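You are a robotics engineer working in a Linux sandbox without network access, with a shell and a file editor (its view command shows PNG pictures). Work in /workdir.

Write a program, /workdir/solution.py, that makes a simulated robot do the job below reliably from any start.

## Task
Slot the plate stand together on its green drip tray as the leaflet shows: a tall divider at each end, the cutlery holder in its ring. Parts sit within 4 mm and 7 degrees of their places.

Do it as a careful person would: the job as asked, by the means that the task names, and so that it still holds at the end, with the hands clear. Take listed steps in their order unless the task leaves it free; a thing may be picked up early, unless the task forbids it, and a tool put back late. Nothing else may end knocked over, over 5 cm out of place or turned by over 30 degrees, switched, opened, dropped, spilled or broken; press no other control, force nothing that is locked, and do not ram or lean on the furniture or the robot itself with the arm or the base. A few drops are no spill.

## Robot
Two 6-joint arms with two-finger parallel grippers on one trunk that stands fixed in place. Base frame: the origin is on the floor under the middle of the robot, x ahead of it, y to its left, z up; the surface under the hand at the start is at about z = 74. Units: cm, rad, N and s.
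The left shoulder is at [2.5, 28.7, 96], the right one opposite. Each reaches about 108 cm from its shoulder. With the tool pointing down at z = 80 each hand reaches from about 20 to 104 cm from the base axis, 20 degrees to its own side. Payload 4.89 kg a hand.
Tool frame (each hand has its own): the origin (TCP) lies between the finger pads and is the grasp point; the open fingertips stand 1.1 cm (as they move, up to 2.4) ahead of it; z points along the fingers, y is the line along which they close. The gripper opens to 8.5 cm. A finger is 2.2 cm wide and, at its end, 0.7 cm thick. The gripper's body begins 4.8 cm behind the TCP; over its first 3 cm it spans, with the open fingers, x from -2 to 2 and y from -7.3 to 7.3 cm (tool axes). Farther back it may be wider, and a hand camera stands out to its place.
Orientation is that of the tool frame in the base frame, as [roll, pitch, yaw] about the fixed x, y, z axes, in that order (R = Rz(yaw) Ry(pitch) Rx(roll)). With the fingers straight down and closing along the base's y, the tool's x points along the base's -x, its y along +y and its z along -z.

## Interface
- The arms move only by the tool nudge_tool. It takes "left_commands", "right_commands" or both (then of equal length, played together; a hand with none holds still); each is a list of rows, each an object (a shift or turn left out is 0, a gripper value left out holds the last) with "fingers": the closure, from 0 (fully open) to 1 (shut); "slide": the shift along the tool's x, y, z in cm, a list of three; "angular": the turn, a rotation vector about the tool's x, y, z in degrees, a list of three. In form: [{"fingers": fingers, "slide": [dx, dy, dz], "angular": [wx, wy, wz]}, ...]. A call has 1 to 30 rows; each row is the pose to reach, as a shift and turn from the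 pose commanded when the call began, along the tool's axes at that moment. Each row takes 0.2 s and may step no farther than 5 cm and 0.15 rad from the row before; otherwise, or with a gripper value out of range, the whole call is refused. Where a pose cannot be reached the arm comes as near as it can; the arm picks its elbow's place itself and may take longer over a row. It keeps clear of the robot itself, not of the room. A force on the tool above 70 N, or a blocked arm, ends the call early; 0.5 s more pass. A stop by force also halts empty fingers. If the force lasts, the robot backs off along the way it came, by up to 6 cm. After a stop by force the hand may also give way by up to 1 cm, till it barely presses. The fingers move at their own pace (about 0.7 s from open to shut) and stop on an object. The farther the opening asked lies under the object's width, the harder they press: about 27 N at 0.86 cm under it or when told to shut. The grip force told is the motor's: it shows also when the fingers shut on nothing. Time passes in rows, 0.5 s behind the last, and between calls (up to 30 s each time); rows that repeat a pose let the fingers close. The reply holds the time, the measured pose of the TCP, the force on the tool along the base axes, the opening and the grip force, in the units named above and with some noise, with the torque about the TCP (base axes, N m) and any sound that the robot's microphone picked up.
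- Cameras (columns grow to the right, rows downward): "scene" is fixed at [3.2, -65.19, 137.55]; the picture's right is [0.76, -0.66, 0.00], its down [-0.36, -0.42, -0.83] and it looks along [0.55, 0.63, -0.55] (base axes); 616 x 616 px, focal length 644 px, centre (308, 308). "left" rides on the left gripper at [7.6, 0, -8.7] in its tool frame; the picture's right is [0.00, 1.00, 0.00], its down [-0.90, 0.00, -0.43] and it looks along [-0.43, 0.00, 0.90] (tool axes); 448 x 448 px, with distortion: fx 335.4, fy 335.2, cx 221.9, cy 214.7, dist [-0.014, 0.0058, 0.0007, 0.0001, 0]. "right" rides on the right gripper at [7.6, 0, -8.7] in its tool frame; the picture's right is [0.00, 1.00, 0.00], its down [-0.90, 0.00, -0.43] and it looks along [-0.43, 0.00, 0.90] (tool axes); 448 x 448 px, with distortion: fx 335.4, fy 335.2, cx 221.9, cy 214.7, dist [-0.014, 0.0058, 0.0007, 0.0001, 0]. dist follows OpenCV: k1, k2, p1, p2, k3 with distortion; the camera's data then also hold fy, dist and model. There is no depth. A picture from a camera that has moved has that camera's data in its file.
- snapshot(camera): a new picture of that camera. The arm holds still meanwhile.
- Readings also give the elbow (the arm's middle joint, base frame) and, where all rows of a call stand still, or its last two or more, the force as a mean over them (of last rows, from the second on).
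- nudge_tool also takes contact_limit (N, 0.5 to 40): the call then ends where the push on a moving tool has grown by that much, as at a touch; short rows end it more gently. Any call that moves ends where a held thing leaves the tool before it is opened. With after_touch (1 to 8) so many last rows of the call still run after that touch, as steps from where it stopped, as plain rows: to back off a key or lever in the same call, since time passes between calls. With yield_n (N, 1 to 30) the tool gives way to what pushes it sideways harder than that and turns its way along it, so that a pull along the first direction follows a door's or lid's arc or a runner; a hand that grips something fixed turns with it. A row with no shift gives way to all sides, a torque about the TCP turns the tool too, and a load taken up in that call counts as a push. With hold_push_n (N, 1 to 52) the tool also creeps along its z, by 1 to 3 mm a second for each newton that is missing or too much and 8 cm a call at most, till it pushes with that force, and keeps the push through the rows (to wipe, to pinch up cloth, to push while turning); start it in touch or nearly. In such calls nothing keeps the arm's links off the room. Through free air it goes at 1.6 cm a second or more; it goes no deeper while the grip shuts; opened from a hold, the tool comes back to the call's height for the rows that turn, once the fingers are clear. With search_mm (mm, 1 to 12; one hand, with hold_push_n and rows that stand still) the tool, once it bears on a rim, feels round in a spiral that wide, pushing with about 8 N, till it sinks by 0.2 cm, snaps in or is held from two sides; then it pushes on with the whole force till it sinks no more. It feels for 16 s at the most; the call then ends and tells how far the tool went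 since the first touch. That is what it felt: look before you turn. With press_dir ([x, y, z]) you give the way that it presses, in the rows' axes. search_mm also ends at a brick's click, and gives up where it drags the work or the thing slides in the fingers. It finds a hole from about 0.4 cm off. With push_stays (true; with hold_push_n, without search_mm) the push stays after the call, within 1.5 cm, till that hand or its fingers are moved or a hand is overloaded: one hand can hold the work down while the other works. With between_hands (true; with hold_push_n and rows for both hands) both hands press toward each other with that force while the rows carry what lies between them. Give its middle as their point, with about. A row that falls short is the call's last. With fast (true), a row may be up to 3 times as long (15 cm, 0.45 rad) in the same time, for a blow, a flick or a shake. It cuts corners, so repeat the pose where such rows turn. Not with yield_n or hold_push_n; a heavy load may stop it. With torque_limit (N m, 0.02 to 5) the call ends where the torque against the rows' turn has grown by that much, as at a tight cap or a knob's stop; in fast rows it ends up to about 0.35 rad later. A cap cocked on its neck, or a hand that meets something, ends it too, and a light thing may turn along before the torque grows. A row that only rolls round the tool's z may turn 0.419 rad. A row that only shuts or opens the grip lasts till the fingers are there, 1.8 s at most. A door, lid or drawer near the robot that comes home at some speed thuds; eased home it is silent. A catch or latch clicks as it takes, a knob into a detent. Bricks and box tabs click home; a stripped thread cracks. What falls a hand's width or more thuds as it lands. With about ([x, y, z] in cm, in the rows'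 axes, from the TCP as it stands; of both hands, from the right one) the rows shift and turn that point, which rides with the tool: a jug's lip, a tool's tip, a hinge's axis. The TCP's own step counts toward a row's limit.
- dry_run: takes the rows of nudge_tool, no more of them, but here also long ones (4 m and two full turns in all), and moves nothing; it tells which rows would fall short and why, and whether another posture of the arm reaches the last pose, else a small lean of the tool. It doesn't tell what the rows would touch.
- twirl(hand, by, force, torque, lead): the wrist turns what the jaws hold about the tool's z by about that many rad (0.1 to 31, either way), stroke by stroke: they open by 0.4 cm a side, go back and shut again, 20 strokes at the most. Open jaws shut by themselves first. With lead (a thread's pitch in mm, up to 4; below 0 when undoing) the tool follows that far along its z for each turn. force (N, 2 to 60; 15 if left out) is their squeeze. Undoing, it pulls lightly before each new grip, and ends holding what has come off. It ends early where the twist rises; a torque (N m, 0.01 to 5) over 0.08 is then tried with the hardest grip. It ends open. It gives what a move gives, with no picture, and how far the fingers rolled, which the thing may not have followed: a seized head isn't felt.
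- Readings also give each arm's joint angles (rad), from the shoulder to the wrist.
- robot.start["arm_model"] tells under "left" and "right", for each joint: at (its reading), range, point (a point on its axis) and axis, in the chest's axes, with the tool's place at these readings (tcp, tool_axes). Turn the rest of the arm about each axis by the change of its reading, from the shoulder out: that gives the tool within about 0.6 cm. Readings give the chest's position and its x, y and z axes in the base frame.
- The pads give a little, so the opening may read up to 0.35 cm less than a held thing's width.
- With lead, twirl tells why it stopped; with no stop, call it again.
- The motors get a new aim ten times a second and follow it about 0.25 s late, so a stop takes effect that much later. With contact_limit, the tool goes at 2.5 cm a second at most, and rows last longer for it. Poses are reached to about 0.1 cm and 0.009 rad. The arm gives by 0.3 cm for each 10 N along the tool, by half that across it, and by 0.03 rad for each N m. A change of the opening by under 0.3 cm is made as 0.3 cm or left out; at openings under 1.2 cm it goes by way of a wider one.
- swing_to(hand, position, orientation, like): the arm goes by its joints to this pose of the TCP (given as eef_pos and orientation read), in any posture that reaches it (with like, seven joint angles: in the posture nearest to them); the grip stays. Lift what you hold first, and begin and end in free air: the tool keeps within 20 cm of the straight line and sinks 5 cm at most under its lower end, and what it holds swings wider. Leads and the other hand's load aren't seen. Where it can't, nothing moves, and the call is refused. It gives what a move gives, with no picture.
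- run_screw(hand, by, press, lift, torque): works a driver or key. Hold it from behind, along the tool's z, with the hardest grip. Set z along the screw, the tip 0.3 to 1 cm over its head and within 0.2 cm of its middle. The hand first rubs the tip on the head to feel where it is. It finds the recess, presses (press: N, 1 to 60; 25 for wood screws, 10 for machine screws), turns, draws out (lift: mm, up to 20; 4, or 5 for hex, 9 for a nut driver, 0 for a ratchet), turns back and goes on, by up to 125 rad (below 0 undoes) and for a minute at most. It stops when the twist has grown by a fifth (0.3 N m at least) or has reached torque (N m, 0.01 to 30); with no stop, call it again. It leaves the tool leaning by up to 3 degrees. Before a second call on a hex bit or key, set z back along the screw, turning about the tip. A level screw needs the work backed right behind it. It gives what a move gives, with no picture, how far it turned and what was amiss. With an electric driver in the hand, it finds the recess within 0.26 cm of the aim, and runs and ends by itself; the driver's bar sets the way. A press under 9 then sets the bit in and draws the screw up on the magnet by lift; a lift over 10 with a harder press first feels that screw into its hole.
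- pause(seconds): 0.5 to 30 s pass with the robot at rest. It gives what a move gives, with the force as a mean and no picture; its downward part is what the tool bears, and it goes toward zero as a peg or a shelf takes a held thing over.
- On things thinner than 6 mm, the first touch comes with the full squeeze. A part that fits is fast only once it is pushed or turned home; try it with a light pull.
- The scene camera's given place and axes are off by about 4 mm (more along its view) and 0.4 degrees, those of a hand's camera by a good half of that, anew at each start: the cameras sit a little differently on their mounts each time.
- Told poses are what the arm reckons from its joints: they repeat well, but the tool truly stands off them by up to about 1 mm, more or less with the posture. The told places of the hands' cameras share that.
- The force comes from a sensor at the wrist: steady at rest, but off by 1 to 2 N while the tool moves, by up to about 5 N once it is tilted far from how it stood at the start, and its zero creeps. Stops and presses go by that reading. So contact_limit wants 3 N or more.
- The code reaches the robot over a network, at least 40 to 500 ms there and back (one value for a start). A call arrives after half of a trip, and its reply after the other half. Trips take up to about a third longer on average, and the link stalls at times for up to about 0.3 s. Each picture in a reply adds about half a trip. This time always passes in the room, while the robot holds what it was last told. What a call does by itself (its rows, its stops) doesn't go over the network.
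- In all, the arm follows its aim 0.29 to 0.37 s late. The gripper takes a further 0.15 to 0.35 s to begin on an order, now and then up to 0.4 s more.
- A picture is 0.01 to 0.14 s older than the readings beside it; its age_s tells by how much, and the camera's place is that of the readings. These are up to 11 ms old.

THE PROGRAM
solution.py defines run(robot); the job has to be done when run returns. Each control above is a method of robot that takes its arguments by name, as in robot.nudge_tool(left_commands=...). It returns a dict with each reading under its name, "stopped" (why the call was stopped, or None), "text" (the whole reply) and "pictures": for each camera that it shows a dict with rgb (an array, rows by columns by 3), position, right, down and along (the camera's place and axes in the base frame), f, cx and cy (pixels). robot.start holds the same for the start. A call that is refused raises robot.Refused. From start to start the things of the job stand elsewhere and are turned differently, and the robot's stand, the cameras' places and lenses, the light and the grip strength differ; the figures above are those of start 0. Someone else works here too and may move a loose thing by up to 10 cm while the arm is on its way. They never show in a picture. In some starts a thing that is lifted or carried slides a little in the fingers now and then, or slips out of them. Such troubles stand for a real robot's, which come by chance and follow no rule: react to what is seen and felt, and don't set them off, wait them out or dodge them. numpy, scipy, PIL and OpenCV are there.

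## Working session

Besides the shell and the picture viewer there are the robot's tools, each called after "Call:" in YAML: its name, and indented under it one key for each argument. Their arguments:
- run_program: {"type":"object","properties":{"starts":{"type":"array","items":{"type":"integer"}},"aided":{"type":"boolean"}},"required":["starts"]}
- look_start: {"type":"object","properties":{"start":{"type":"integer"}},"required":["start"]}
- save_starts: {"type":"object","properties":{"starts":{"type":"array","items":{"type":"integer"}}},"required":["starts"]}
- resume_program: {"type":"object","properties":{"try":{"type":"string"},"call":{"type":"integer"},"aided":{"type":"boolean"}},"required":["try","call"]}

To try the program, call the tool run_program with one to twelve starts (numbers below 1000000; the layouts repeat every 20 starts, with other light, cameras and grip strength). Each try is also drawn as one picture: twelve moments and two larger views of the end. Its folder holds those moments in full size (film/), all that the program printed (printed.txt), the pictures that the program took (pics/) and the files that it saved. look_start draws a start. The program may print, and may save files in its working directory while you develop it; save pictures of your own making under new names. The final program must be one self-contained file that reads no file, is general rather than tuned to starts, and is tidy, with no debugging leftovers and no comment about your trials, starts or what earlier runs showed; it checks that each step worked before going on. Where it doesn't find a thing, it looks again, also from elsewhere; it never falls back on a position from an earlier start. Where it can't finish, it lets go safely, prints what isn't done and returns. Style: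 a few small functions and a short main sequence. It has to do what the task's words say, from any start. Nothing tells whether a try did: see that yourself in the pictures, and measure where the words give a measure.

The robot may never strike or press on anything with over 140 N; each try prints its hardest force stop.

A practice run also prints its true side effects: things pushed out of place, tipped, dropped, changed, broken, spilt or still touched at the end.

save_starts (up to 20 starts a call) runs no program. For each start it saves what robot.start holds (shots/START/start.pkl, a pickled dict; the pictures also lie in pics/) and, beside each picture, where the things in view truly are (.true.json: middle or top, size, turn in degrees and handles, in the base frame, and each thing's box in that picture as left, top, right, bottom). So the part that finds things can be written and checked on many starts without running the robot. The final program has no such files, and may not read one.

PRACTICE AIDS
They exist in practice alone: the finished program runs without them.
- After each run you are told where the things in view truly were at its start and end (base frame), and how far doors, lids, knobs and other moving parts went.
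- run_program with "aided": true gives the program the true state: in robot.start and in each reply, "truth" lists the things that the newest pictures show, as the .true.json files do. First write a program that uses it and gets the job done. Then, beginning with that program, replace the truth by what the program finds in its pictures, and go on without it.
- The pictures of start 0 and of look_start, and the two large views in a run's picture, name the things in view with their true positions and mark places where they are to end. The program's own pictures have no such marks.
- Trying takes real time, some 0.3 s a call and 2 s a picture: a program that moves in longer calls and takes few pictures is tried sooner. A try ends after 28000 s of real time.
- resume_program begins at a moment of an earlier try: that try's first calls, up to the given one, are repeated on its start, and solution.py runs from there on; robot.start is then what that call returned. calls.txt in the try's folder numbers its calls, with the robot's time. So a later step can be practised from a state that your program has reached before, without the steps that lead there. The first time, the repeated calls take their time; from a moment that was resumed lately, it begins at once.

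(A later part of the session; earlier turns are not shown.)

View /workdir/m0.png

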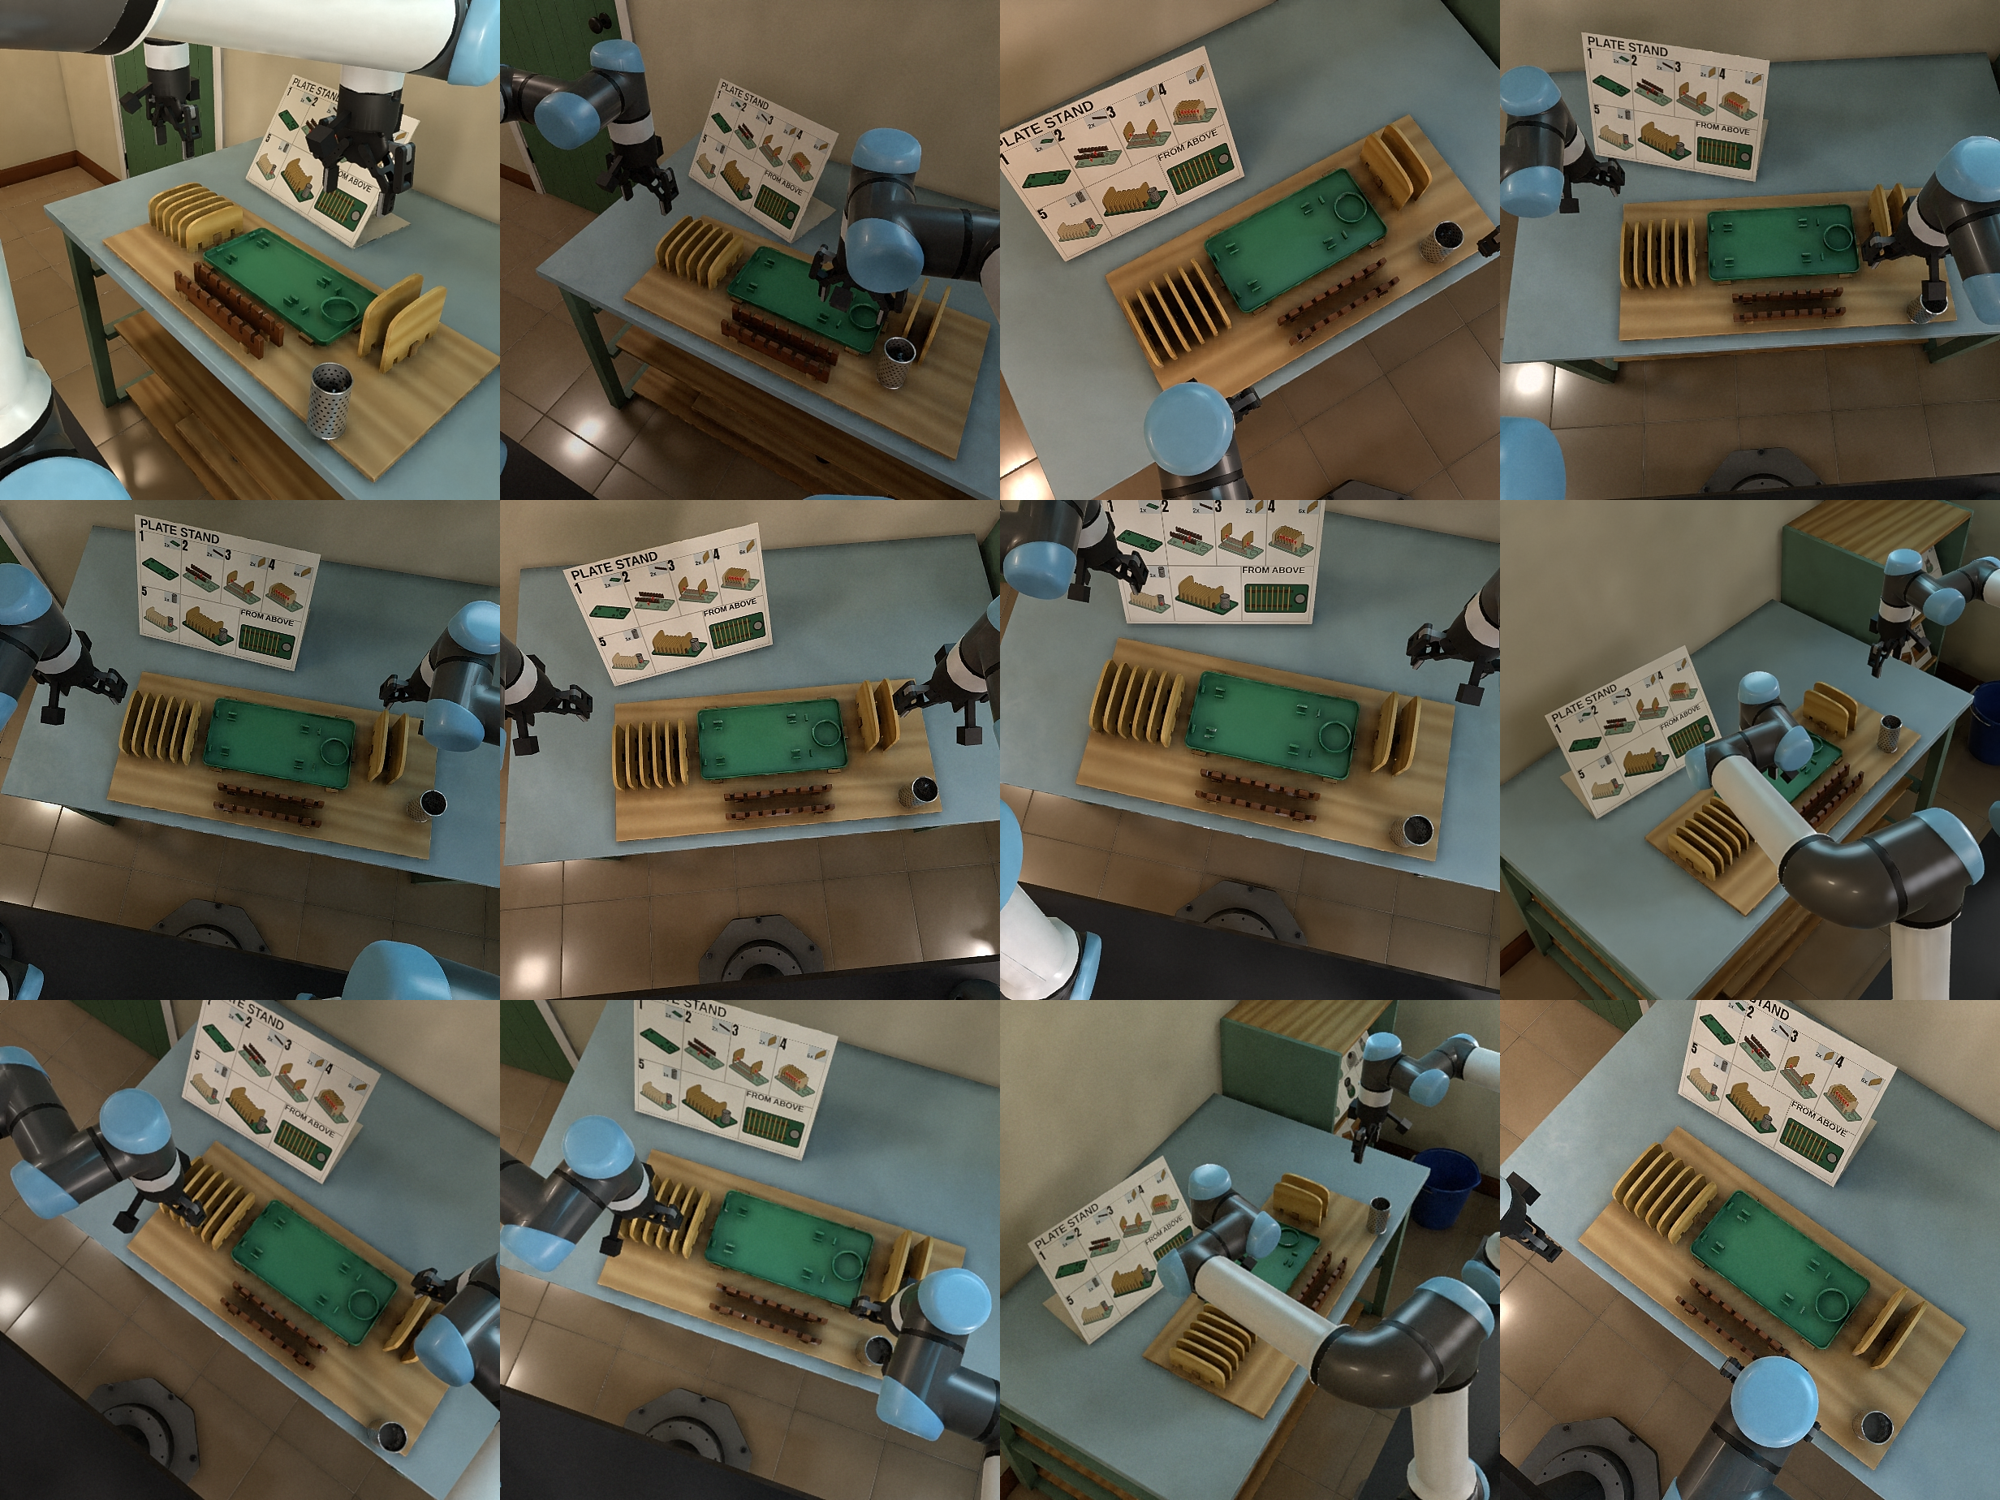

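View /workdir/m1.png

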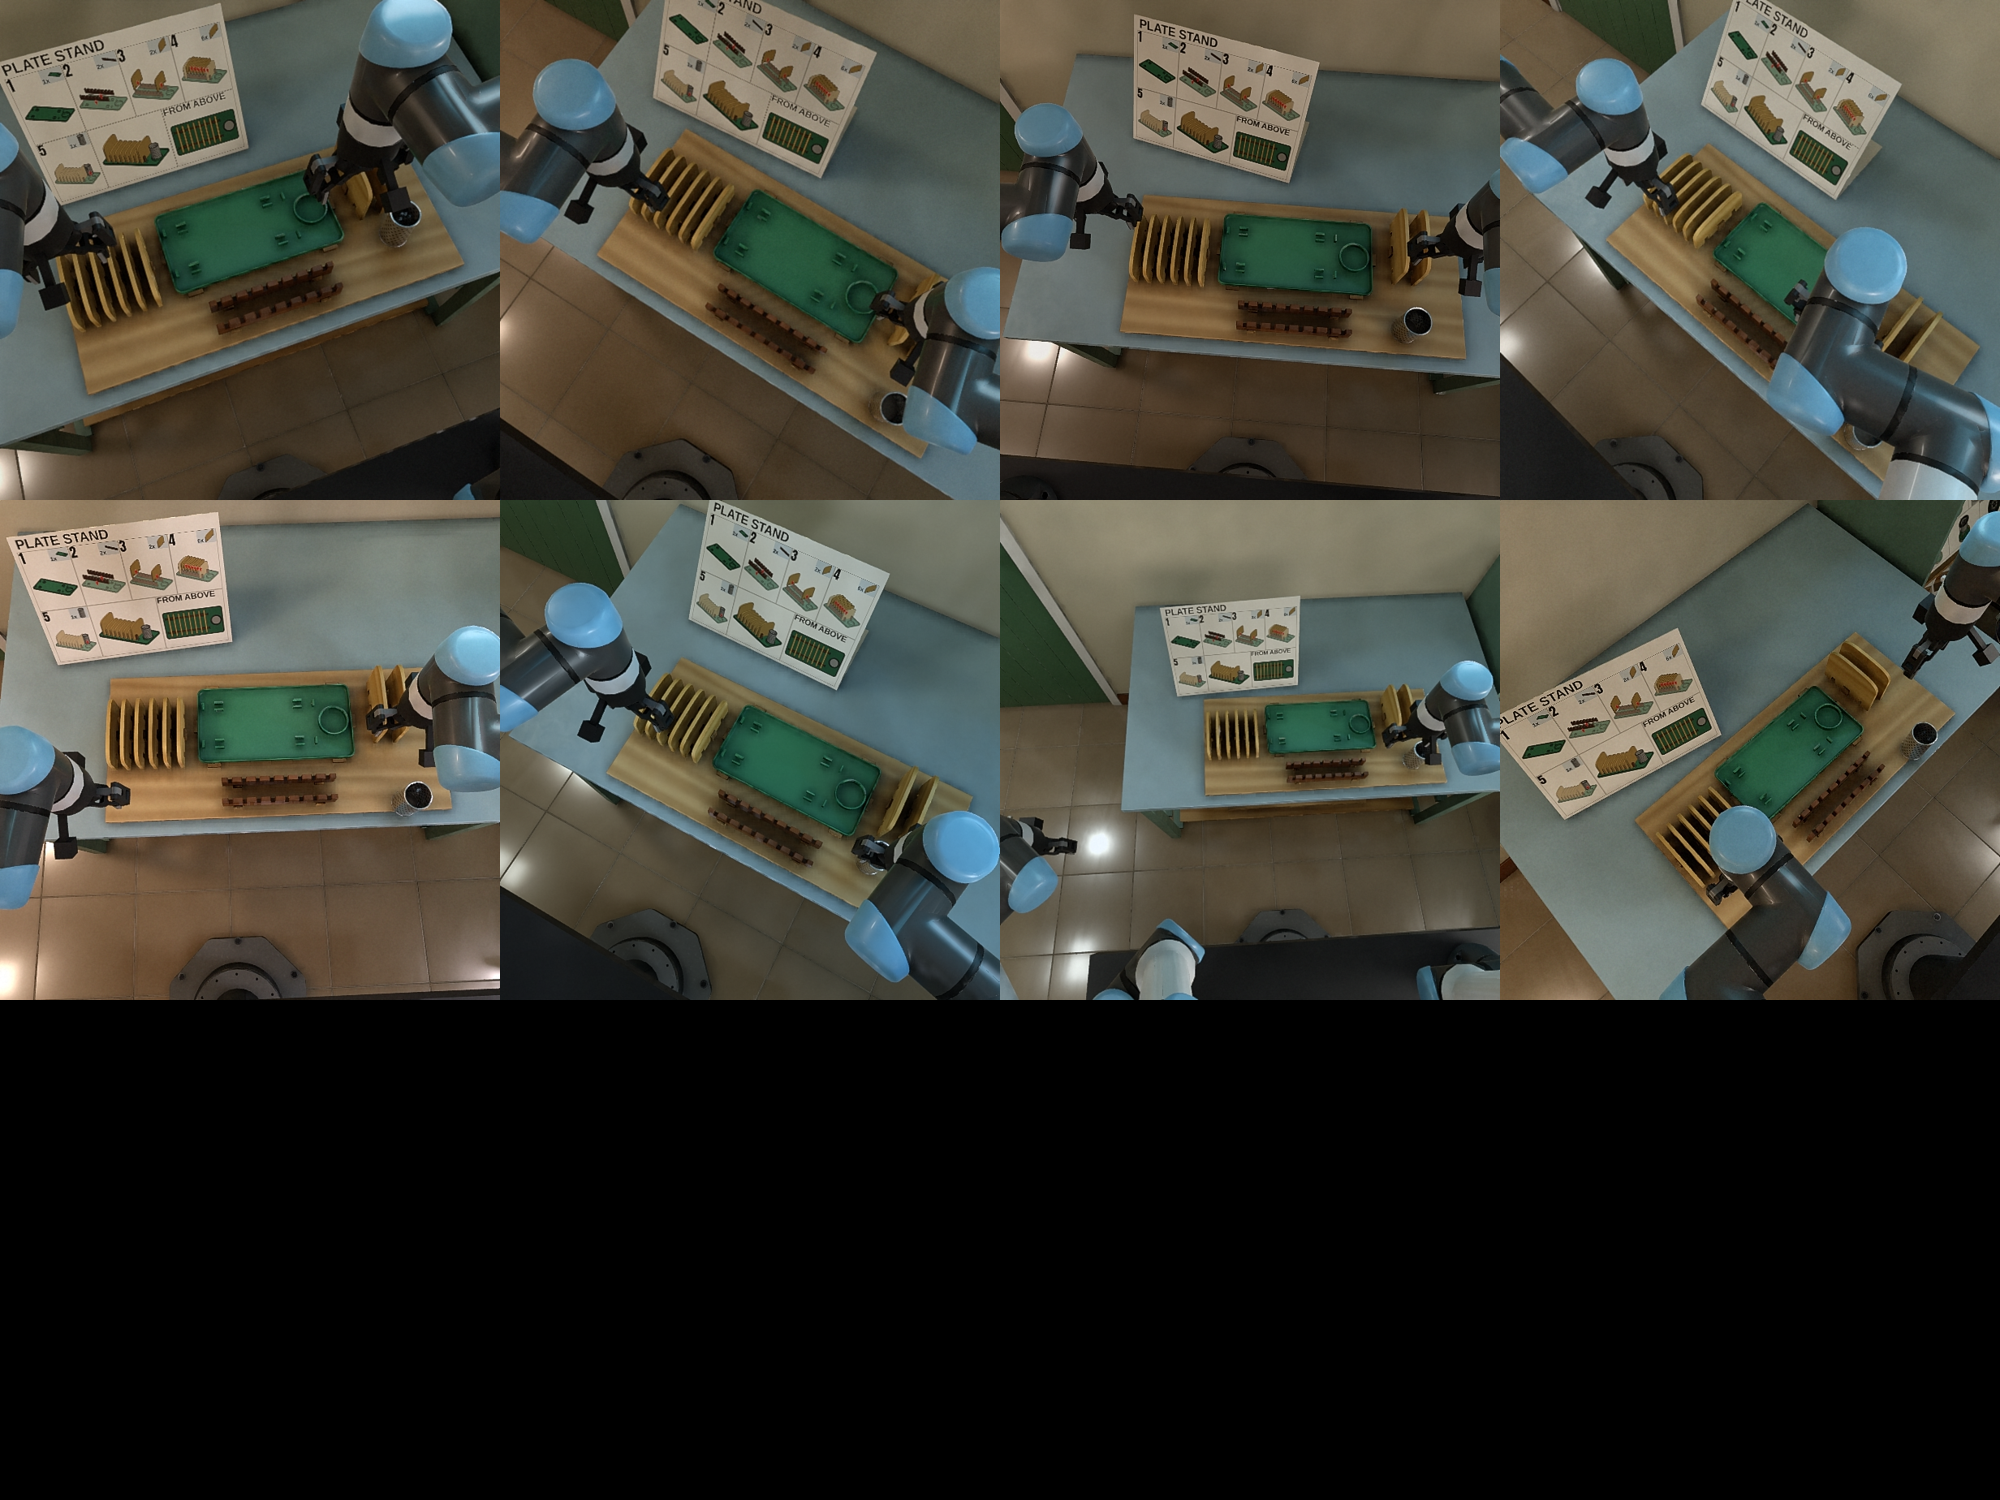

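```bash
mkdir -p /workdir/dev; cd /workdir; cat > dev/base.py <<'EOF'
import numpy as np, cv2, pickle
from scipy.spatial.transform import Rotation as Rot

def down(yaw=0.0, pitch=0.0, roll=0.0):
    return Rot.from_euler('z', yaw, degrees=True) * Rot.from_euler('y', -pitch, degrees=True) * Rot.from_euler('x', roll, degrees=True) * Rot.from_matrix(np.diag([-1., 1, -1]))

class Arm:
    def __init__(s, robot, side):
        s.r, s.side = robot, side
        s.read(robot.start)
    def read(s, rep):
        s.rep = rep
        s.p = np.array(rep[s.side + '_eef_pos']); s.R = Rot.from_euler('xyz', rep[s.side + '_orientation'])
        s.f = np.array(rep[s.side + '_wrist_force']); s.gap = rep[s.side + '_finger_gap']
    def go(s, p, R=None, fingers=None, step=4.0, hold=0, **kw):
        R = s.R if R is None else R
        d = s.R.inv().apply(np.array(p) - s.p); w = (s.R.inv() * R).as_rotvec()
        n = int(max(1, np.ceil(np.linalg.norm(d) / step), np.ceil(np.linalg.norm(w) / 0.13)))
        rows = [dict(slide=(d * min(k, n) / n).tolist(), angular=np.degrees(w * min(k, n) / n).tolist()) for k in range(1, n + 1 + hold)]
        if fingers is not None:
            for r in rows: r['fingers'] = fingers
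        rep = s.r.nudge_tool(**{s.side + '_commands': rows}, **kw)
        s.read(rep)
        print(s.side, 'go', np.round(p, 2), '->', s.p, 'ang', np.round(np.degrees((R.inv() * s.R).as_rotvec()), 2), 'f', s.f, 'gap', s.gap, rep['stopped'], 't', rep['t'], list(rep.get('pictures', {})))
        return rep
    def snap(s, name):
        rep = s.r.snapshot(camera=s.side)
        pic = rep['pictures'][s.side]
        pickle.dump(dict(pic=pic, p=s.p, R=s.R.as_matrix(), truth=rep.get('truth')), open(name + '.pkl', 'wb'))
        cv2.imwrite(name + '.png', pic['rgb'][..., ::-1])
        return pic
    def look(s, name, target, dist, yaw=0, tilt=0):
        """camera looks at target from dist, its axis tilted from the vertical"""
        R = down(yaw, tilt - 25.5)
        cam = np.array(target) - dist * R.apply([-0.431, 0, 0.902])
        s.go(cam - R.apply([7.6, 0, -8.7]), R, hold=1)
        return s.snap(name)
EOF
cat dev/base.py > solution.py; cat >> solution.py <<'EOF'
def run(robot):
    L, R = Arm(robot, 'left'), Arm(robot, 'right')
    print(robot.start.keys())
    print(robot.start.get('truth'))
    R.go([50, -45, 108])
    L.look('leaf0', [94, 13.6, 87.3], 36, -6, 55)
    print(L.rep['text'])
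    print(L.rep.keys())
    L.look('leaf1', [95, 24, 91], 22, -6, 58)
    L.look('leaf2', [93, 3, 91], 22, -6, 58)
    L.look('leaf3', [89, 3, 81], 22, -6, 55)
    L.look('leaf4', [91, 18, 81], 22, -6, 55)
    L.look('tray0', [63.8, -7, 76], 36, 0, 0)
    L.look('trayL', [63.8, 5, 76], 21, 0, 0)
    L.look('trayR', [63.8, -16, 76], 21, 0, 0)
    L.look('trayL2', [63.8, 4, 76], 23, 0, 30)
    L.look('trayR2', [63.8, -15, 76], 23, 0, 30)
    L.look('rail0', [48, -7, 77], 25, 0, 0)
    L.look('rail1', [46, -7, 77], 28, 0, 50)
    L.look('low0', [61.8, 21, 80], 24, 0, 0)
    L.look('low1', [61.8, 29, 79], 26, -90, 55)
    L.go([55, 35, 105], down())
    R.look('tall0', [65.8, -32, 84], 24, 0, 0)
    R.look('tall1', [65.8, -34, 80], 27, 90, 55)
    R.look('cup0', [44.5, -34.9, 80], 27, 0, 25)
EOF
```

```text
(no output)
```

Call:
run_program:
  starts: [0]
  aided: true

```text
start 0: the program ran to its end; ended at 62 s after 36 calls; force stops 0; side effects: none; picture: runs/003_start0/film.png
truly, at the start (base frame, cm): slotted rail middle [50.3, -7.0, 77.4], turned -90.0 degrees; slotted rail middle [45.8, -7.0, 77.4], turned -90.0 degrees; low divider middle [61.8, 29.0, 78.9], turned -90.0 degrees; low divider middle [61.8, 26.0, 78.9], turned -90.0 degrees; low divider middle [61.8, 23.0, 78.9], turned -90.0 degrees; low divider middle [61.8, 20.0, 78.9], turned -90.0 degrees; low divider middle [61.8, 17.0, 78.9], turned -90.0 degrees; low divider middle [61.8, 14.0, 78.9], turned -90.0 degrees; tall divider middle [65.8, -29.5, 80.9], turned -90.0 degrees; tall divider middle [65.8, -34.0, 80.9], turned -90.0 degrees; cutlery holder middle [44.5, -34.9, 79.9], turned -4.0 degrees; plate stand board middle [59.8, -7.0, 75.9], turned -90.0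 degrees; drip tray middle [63.8, -7.0, 76.1], turned -90.0 degrees; plate stand leaflet middle [95.9, 13.6, 87.3], turned -96.0 degrees
truly, at the end (base frame, cm): slotted rail middle [50.3, -7.0, 77.4], turned -90.0 degrees; slotted rail middle [45.8, -7.0, 77.4], turned -90.0 degrees; low divider middle [61.8, 29.0, 78.9], turned -90.0 degrees; low divider middle [61.8, 26.0, 78.9], turned -90.0 degrees; low divider middle [61.8, 23.0, 78.9], turned -90.0 degrees; low divider middle [61.8, 20.0, 78.9], turned -90.0 degrees; low divider middle [61.8, 17.0, 78.9], turned -90.0 degrees; low divider middle [61.8, 14.0, 78.9], turned -90.0 degrees; tall divider middle [65.8, -29.5, 80.9], turned -90.0 degrees; tall divider middle [65.8, -34.0, 80.9], turned -90.0 degrees; cutlery holder middle [44.5, -34.9, 79.9], turned -4.0 degrees; plate stand board middle [59.8, -7.0, 75.9], turned -90.0 degrees; drip tray middle [63.8, -7.0, 76.1], turned -90.0 degrees
], [-0.0001, 0.0, 1.0]]
dict_keys(['stopped', 'text', 't', 'left_eef_pos', 'left_orientation', 'left_wrist_force', 'left_moment', 'left_finger_gap', 'left_gripper_force', 'left_joint angles', 'left_elbow', 'right_eef_pos', 'right_orientation', 'right_wrist_force', 'right_moment', 'right_finger_gap', 'right_gripper_force', 'right_joint angles', 'right_elbow', "left joints allow a turn about the tool's z of", 'chest position', 'chest axes', 'truth', 'pictures'])
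left go [87.47 24.79 99.39] -> [87.53 24.84 99.38] ang [ 0.06  0.07 -0.05] f [-1.5  0.5  0.3] gap 8.51 None t 7.2 []
left go [85.47  3.79 99.39] -> [85.42  3.69 99.4 ] ang [ 0.06  0.07 -0.05] f [-1.3  1.3  0.3] gap 8.51 None t 10.2 []
left go [81.91  3.74 89.77] -> [81.92  3.8  89.76] ang [-0.21 -0.18 -0.01] f [-0.8  0.5  0.3] gap 8.51 None t 12.6 []
left go [83.91 18.74 89.77] -> [83.98 18.77 89.77] ang [ 0.02 -0.18  0.09] f [-1.2  0.2  0. ] gap 8.51 None t 15.2 []
left go [ 66.89  -7.   100.86] -> [ 67.12  -6.42 100.78] ang [ 0.13 -1.09  0.29] f [ 1.  -0.4 -0.5] gap 8.51 None t 19.0 []
left go [66.9   5.   85.87] -> [66.81  5.05 85.79] ang [-0.02  0.11  0.24] f [ 0.2 -1.5  0. ] gap 8.51 None t 22.0 []
left go [ 66.9  -16.    85.87] -> [ 66.8  -13.83  85.83] ang [ 0.11 -0.12 -0.29] f [ 0.2 -0.5  0.3] gap 8.51 None t 24.8 []
left go [60.55  4.   87.83] -> [60.65  4.06 87.83] ang [ 0.3   0.03 -0.21] f [ 0.1 -0.7 -0.3] gap 8.51 None t 27.9 []
left go [ 60.55 -15.    87.83] -> [ 60.49 -15.02  87.68] ang [-0.18 -0.08  0.32] f [-0.2  0.5 -0.7] gap 8.51 None t 30.9 []
left go [51.1  -7.   90.87] -> [51.09 -7.04 90.93] ang [ 0.07 -0.   -0.08] f [ 0.3 -1.3 -0.4] gap 8.51 None t 33.8 []
left go [35.07 -7.   90.21] -> [35.03 -6.94 90.25] ang [-0.05  0.15 -0.19] f [0.  0.7 0. ] gap 8.51 None t 37.0 []
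left go [64.9  21.   92.87] -> [64.98 20.89 92.92] ang [-0.17 -0.12  0.29] f [ 0.4 -0.7  0.6] gap 8.51 None t 41.1 []
left go [61.8  39.4  90.06] -> [61.83 39.37 90.1 ] ang [-0.15 -0.24 -0.11] f [ 0.9 -2.  -0.9] gap 8.51 None t 45.8 []
left go [ 55  35 105] -> [ 55.01  34.96 105.01] ang [-0.21 -0.    0.09] f [ 0.  -0.9 -0.5] gap 8.51 None t 50.0 []
right go [ 68.9  -32.    96.87] -> [ 68.85 -32.01  96.72] ang [ 0.2  -0.    0.02] f [ 0.3 -0.3 -0.4] gap 8.51 None t 52.7 []
right go [ 65.8  -45.22  91.64] -> [ 65.79 -45.23  91.69] ang [-0.2  -0.01  0.21] f [0.1 0.2 0.5] gap 8.51 None t 57.3 []
right go [ 40.6  -34.9   95.69] -> [ 40.61 -34.9   95.62] ang [ 0.09 -0.33  0.21] f [ 0.1  0.  -0.1] gap 8.51 None t 61.7 []
```

```bash
cd /workdir; ls -R runs/003_start0 | head -100; cat runs/003_start0/printed.txt | cut -c1-400 | head -50; cat runs/003_start0/calls.txt | cut -c1-200 | head
```

```text
runs/003_start0:
calls.txt
cup0.pkl
cup0.png
film
film.png
leaf0.pkl
leaf0.png
leaf1.pkl
leaf1.png
leaf2.pkl
leaf2.png
leaf3.pkl
leaf3.png
leaf4.pkl
leaf4.png
low0.pkl
low0.png
low1.pkl
low1.png
pics
printed.txt
rail0.pkl
rail0.png
rail1.pkl
rail1.png
solution.py
tall0.pkl
tall0.png
tall1.pkl
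tall1.png
tray0.pkl
tray0.png
trayL.pkl
trayL.png
trayL2.pkl
trayL2.png
trayR.pkl
trayR.png
trayR2.pkl
trayR2.png

runs/003_start0/film:
00_0s.png
01_7s.png
02_13s.png
03_19s.png
04_25s.png
05_31s.png
06_31s.png
07_37s.png
08_46s.png
09_53s.png
10_62s.png
11_62s.png

runs/003_start0/pics:
000_left.json
000_left.png
000_right.json
000_right.png
000_scene.json
000_scene.png
003_left.json
003_left.png
006_left.json
006_left.png
008_left.json
008_left.png
011_left.json
011_left.png
013_left.json
013_left.png
016_left.json
016_left.png
018_left.json
018_left.png
021_left.json
021_left.png
023_left.json
023_left.png
026_left.json
026_left.png
028_left.json
028_left.png
031_left.json
031_left.png
033_left.json
033_left.png
036_left.json
036_left.png
040_right.json
040_right.png
042_right.json
042_right.png
045_right.json
045_right.png
dict_keys(['stopped', 'text', 't', 'left_eef_pos', 'left_orientation', 'left_wrist_force', 'left_moment', 'left_finger_gap', 'left_gripper_force', 'left_joint angles', 'left_elbow', 'right_eef_pos', 'right_orientation', 'right_wrist_force', 'right_moment', 'right_finger_gap', 'right_gripper_force', 'right_joint angles', 'right_elbow', 'chest position', 'chest axes', 'truth', 'pictures', 'arm_model
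[{'name': 'slotted rail', 'centre': [50.3, -7.0, 77.4], 'size': [24.6, 1.0, 4.4], 'yaw': -90.0, 'tilt': 0, 'foot_top_z': [75.2, 79.6]}, {'name': 'slotted rail', 'centre': [45.8, -7.0, 77.4], 'size': [24.6, 1.0, 4.4], 'yaw': -90.0, 'tilt': 0, 'foot_top_z': [75.2, 79.6]}, {'name': 'low divider', 'centre': [61.8, 29.0, 78.9], 'size': [0.8, 15.0, 7.5], 'yaw': -90.0, 'tilt': 0, 'foot_top_z': [75.2, 82.
right go [ 50 -45 108] -> [ 49.99 -45.03 107.98] ang [-0.24 -0.11 -0.07] f [-0.2 -0.2 -0.5] gap 8.51 None t 2.1 []
left go [ 75.51  15.54 104.09] -> [ 75.46  15.5  104.05] ang [-0.09 -0.01 -0.01] f [-1.9  1.1 -0.1] gap 8.51 None t 4.5 []
t: 4.5
left_eef_pos: [75.46, 15.5, 104.05]
left_orientation: [3.14, 0.515, 3.037]
left_wrist_force: [-1.9, 1.1, -0.1]
left_moment: [-0.16, -0.21, -0.09]
left_finger_gap: 8.51
left_gripper_force: 0.0
left_joint angles: [0.199, 0.4, 0.0, 1.564, 2.477, 1.618, 0.082]
left_elbow: [22.1, 38.02, 135.19]
right_eef_pos: [50.01, -45.0, 107.98]
right_orientation: [-3.141, 0.0, -3.142]
right_wrist_force: [0.5, 0.0, -0.1]
right_moment: [0.01, 0.08, 0.0]
right_finger_gap: 8.51
right_gripper_force: 0.1
right_joint angles: [-0.377, -0.159, 0.0, 1.878, 1.719, 1.571, -0.377]
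right_elbow: [-0.01, -38.9, 137.99]
left joints allow a turn about the tool's z of: [3.142, -2.967]
chest position: [-0.0, 0.01, 96.0]
chest axes: [[1.0, 0.0, 0.0001], [0.0, 1.0, 0.0], [-0.0001, 0.0, 1.0]]
dict_keys(['stopped', 'text', 't', 'left_eef_pos', 'left_orientation', 'left_wrist_force', 'left_moment', 'left_finger_gap', 'left_gripper_force', 'left_joint angles', 'left_elbow', 'right_eef_pos', 'right_orientation', 'right_wrist_force', 'right_moment', 'right_finger_gap', 'right_gripper_force', 'right_joint angles', 'right_elbow', "left joints allow a turn about the tool's z of", 'chest positi
left go [87.47 24.79 99.39] -> [87.53 24.84 99.38] ang [ 0.06  0.07 -0.05] f [-1.5  0.5  0.3] gap 8.51 None t 7.2 []
left go [85.47  3.79 99.39] -> [85.42  3.69 99.4 ] ang [ 0.06  0.07 -0.05] f [-1.3  1.3  0.3] gap 8.51 None t 10.2 []
left go [81.91  3.74 89.77] -> [81.92  3.8  89.76] ang [-0.21 -0.18 -0.01] f [-0.8  0.5  0.3] gap 8.51 None t 12.6 []
left go [83.91 18.74 89.77] -> [83.98 18.77 89.77] ang [ 0.02 -0.18  0.09] f [-1.2  0.2  0. ] gap 8.51 None t 15.2 []
left go [ 66.89  -7.   100.86] -> [ 67.12  -6.42 100.78] ang [ 0.13 -1.09  0.29] f [ 1.  -0.4 -0.5] gap 8.51 None t 19.0 []
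left go [66.9   5.   85.87] -> [66.81  5.05 85.79] ang [-0.02  0.11  0.24] f [ 0.2 -1.5  0. ] gap 8.51 None t 22.0 []
left go [ 66.9  -16.    85.87] -> [ 66.8  -13.83  85.83] ang [ 0.11 -0.12 -0.29] f [ 0.2 -0.5  0.3] gap 8.51 None t 24.8 []
left go [60.55  4.   87.83] -> [60.65  4.06 87.83] ang [ 0.3   0.03 -0.21] f [ 0.1 -0.7 -0.3] gap 8.51 None t 27.9 []
left go [ 60.55 -15.    87.83] -> [ 60.49 -15.02  87.68] ang [-0.18 -0.08  0.32] f [-0.2  0.5 -0.7] gap 8.51 None t 30.9 []
left go [51.1  -7.   90.87] -> [51.09 -7.04 90.93] ang [ 0.07 -0.   -0.08] f [ 0.3 -1.3 -0.4] gap 8.51 None t 33.8 []
left go [35.07 -7.   90.21] -> [35.03 -6.94 90.25] ang [-0.05  0.15 -0.19] f [0.  0.7 0. ] gap 8.51 None t 37.0 []
left go [64.9  21.   92.87] -> [64.98 20.89 92.92] ang [-0.17 -0.12  0.29] f [ 0.4 -0.7  0.6] gap 8.51 None t 41.1 []
left go [61.8  39.4  90.06] -> [61.83 39.37 90.1 ] ang [-0.15 -0.24 -0.11] f [ 0.9 -2.  -0.9] gap 8.51 None t 45.8 []
left go [ 55  35 105] -> [ 55.01  34.96 105.01] ang [-0.21 -0.    0.09] f [ 0.  -0.9 -0.5] gap 8.51 None t 50.0 []
right go [ 68.9  -32.    96.87] -> [ 68.85 -32.01  96.72] ang [ 0.2  -0.    0.02] f [ 0.3 -0.3 -0.4] gap 8.51 None t 52.7 []
right go [ 65.8  -45.22  91.64] -> [ 65.79 -45.23  91.69] ang [-0.2  -0.01  0.21] f [0.1 0.2 0.5] gap 8.51 None t 57.3 []
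right go [ 40.6  -34.9   95.69] -> [ 40.61 -34.9   95.62] ang [ 0.09 -0.33  0.21] f [ 0.1  0.  -0.1] gap 8.51 None t 61.7 []
1 2.1 s nudge_tool
2 4.5 s nudge_tool
3 5.0 s snapshot
4 7.2 s nudge_tool
5 7.6 s snapshot
6 10.2 s nudge_tool
7 10.6 s snapshot
8 12.6 s nudge_tool
9 13.0 s snapshot
10 15.2 s nudge_tool
```

View /workdir/runs/003_start0/film.png

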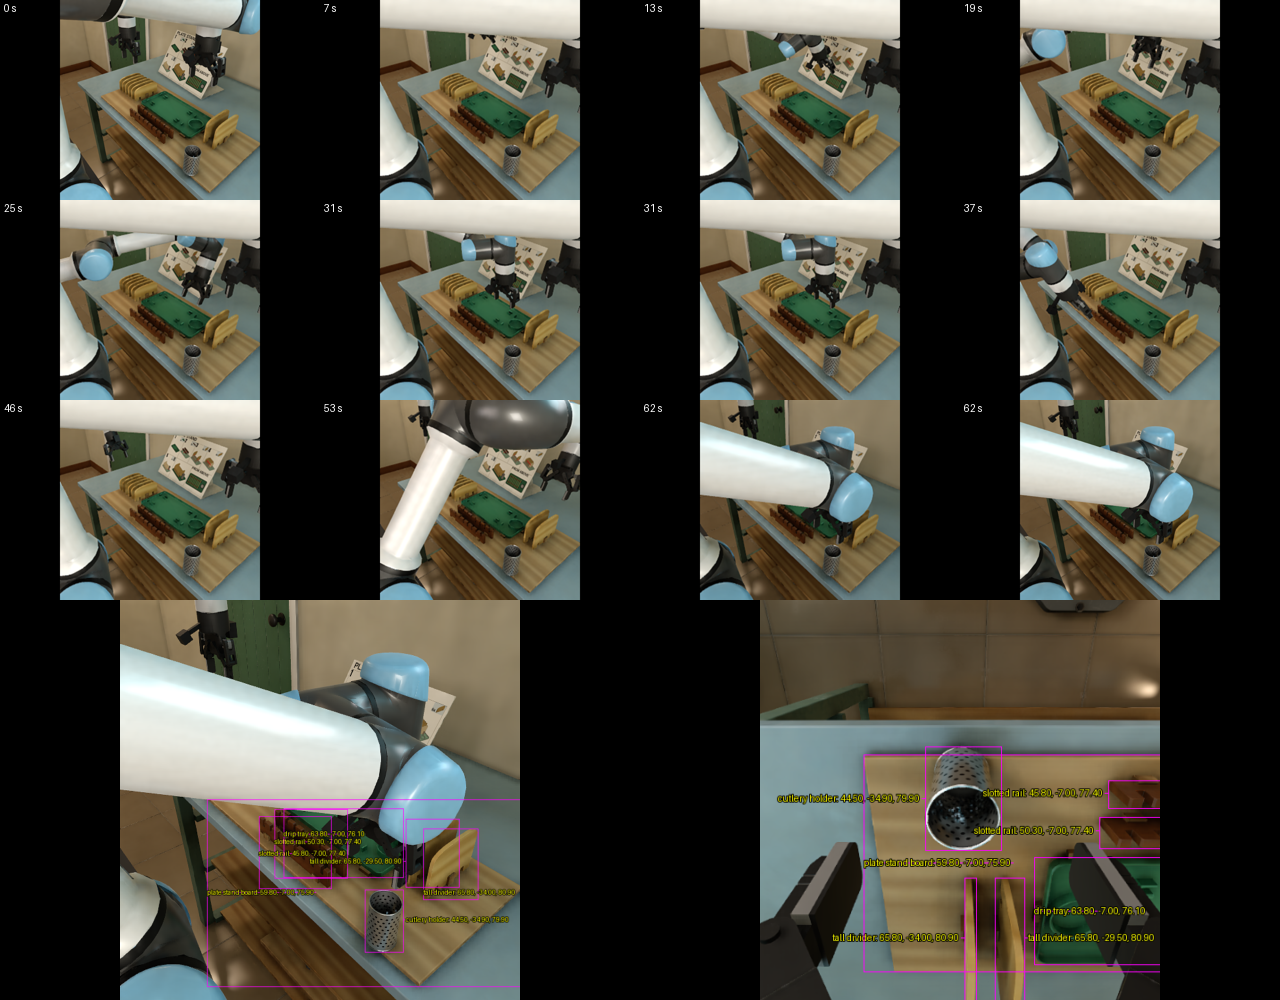

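```bash
cd /workdir; cat > dev/mont.py <<'EOF'
import sys, cv2, numpy as np
out, cols, scale = sys.argv[1], int(sys.argv[2]), float(sys.argv[3])
ims=[]
for f in sys.argv[4:]:
    rot = f.endswith('@'); f=f.rstrip('@')
    im=cv2.imread(f)
    if rot: im=im[::-1,::-1].copy()
    im=cv2.resize(im,(int(448*scale),int(448*scale)),interpolation=cv2.INTER_CUBIC)
    cv2.putText(im,'/'.join(f.split('/')[-2:]),(3,14),0,0.45,(0,255,255),1)
    ims.append(im)
while len(ims)%cols: ims.append(np.zeros_like(ims[0]))
cv2.imwrite(out,np.vstack([np.hstack(ims[i:i+cols]) for i in range(0,len(ims),cols)]))
EOF
cd runs/003_start0; python3 ../../dev/mont.py ../../m0.png 2 2 leaf1.png@ leaf2.png@ leaf4.png@ leaf3.png@;  python3 ../../dev/mont.py ../../m1.png 2 2 trayL.png trayR.png trayL2.png trayR2.png; python3 ../../dev/mont.py ../../m2.png 2 2 rail0.png rail1.png@ low1.png@ tall1.png@;  python3 ../../dev/mont.py ../../m3.png 2 2 tray0.png low0.png tall0.png cup0.png
```

```text
(no output)
```

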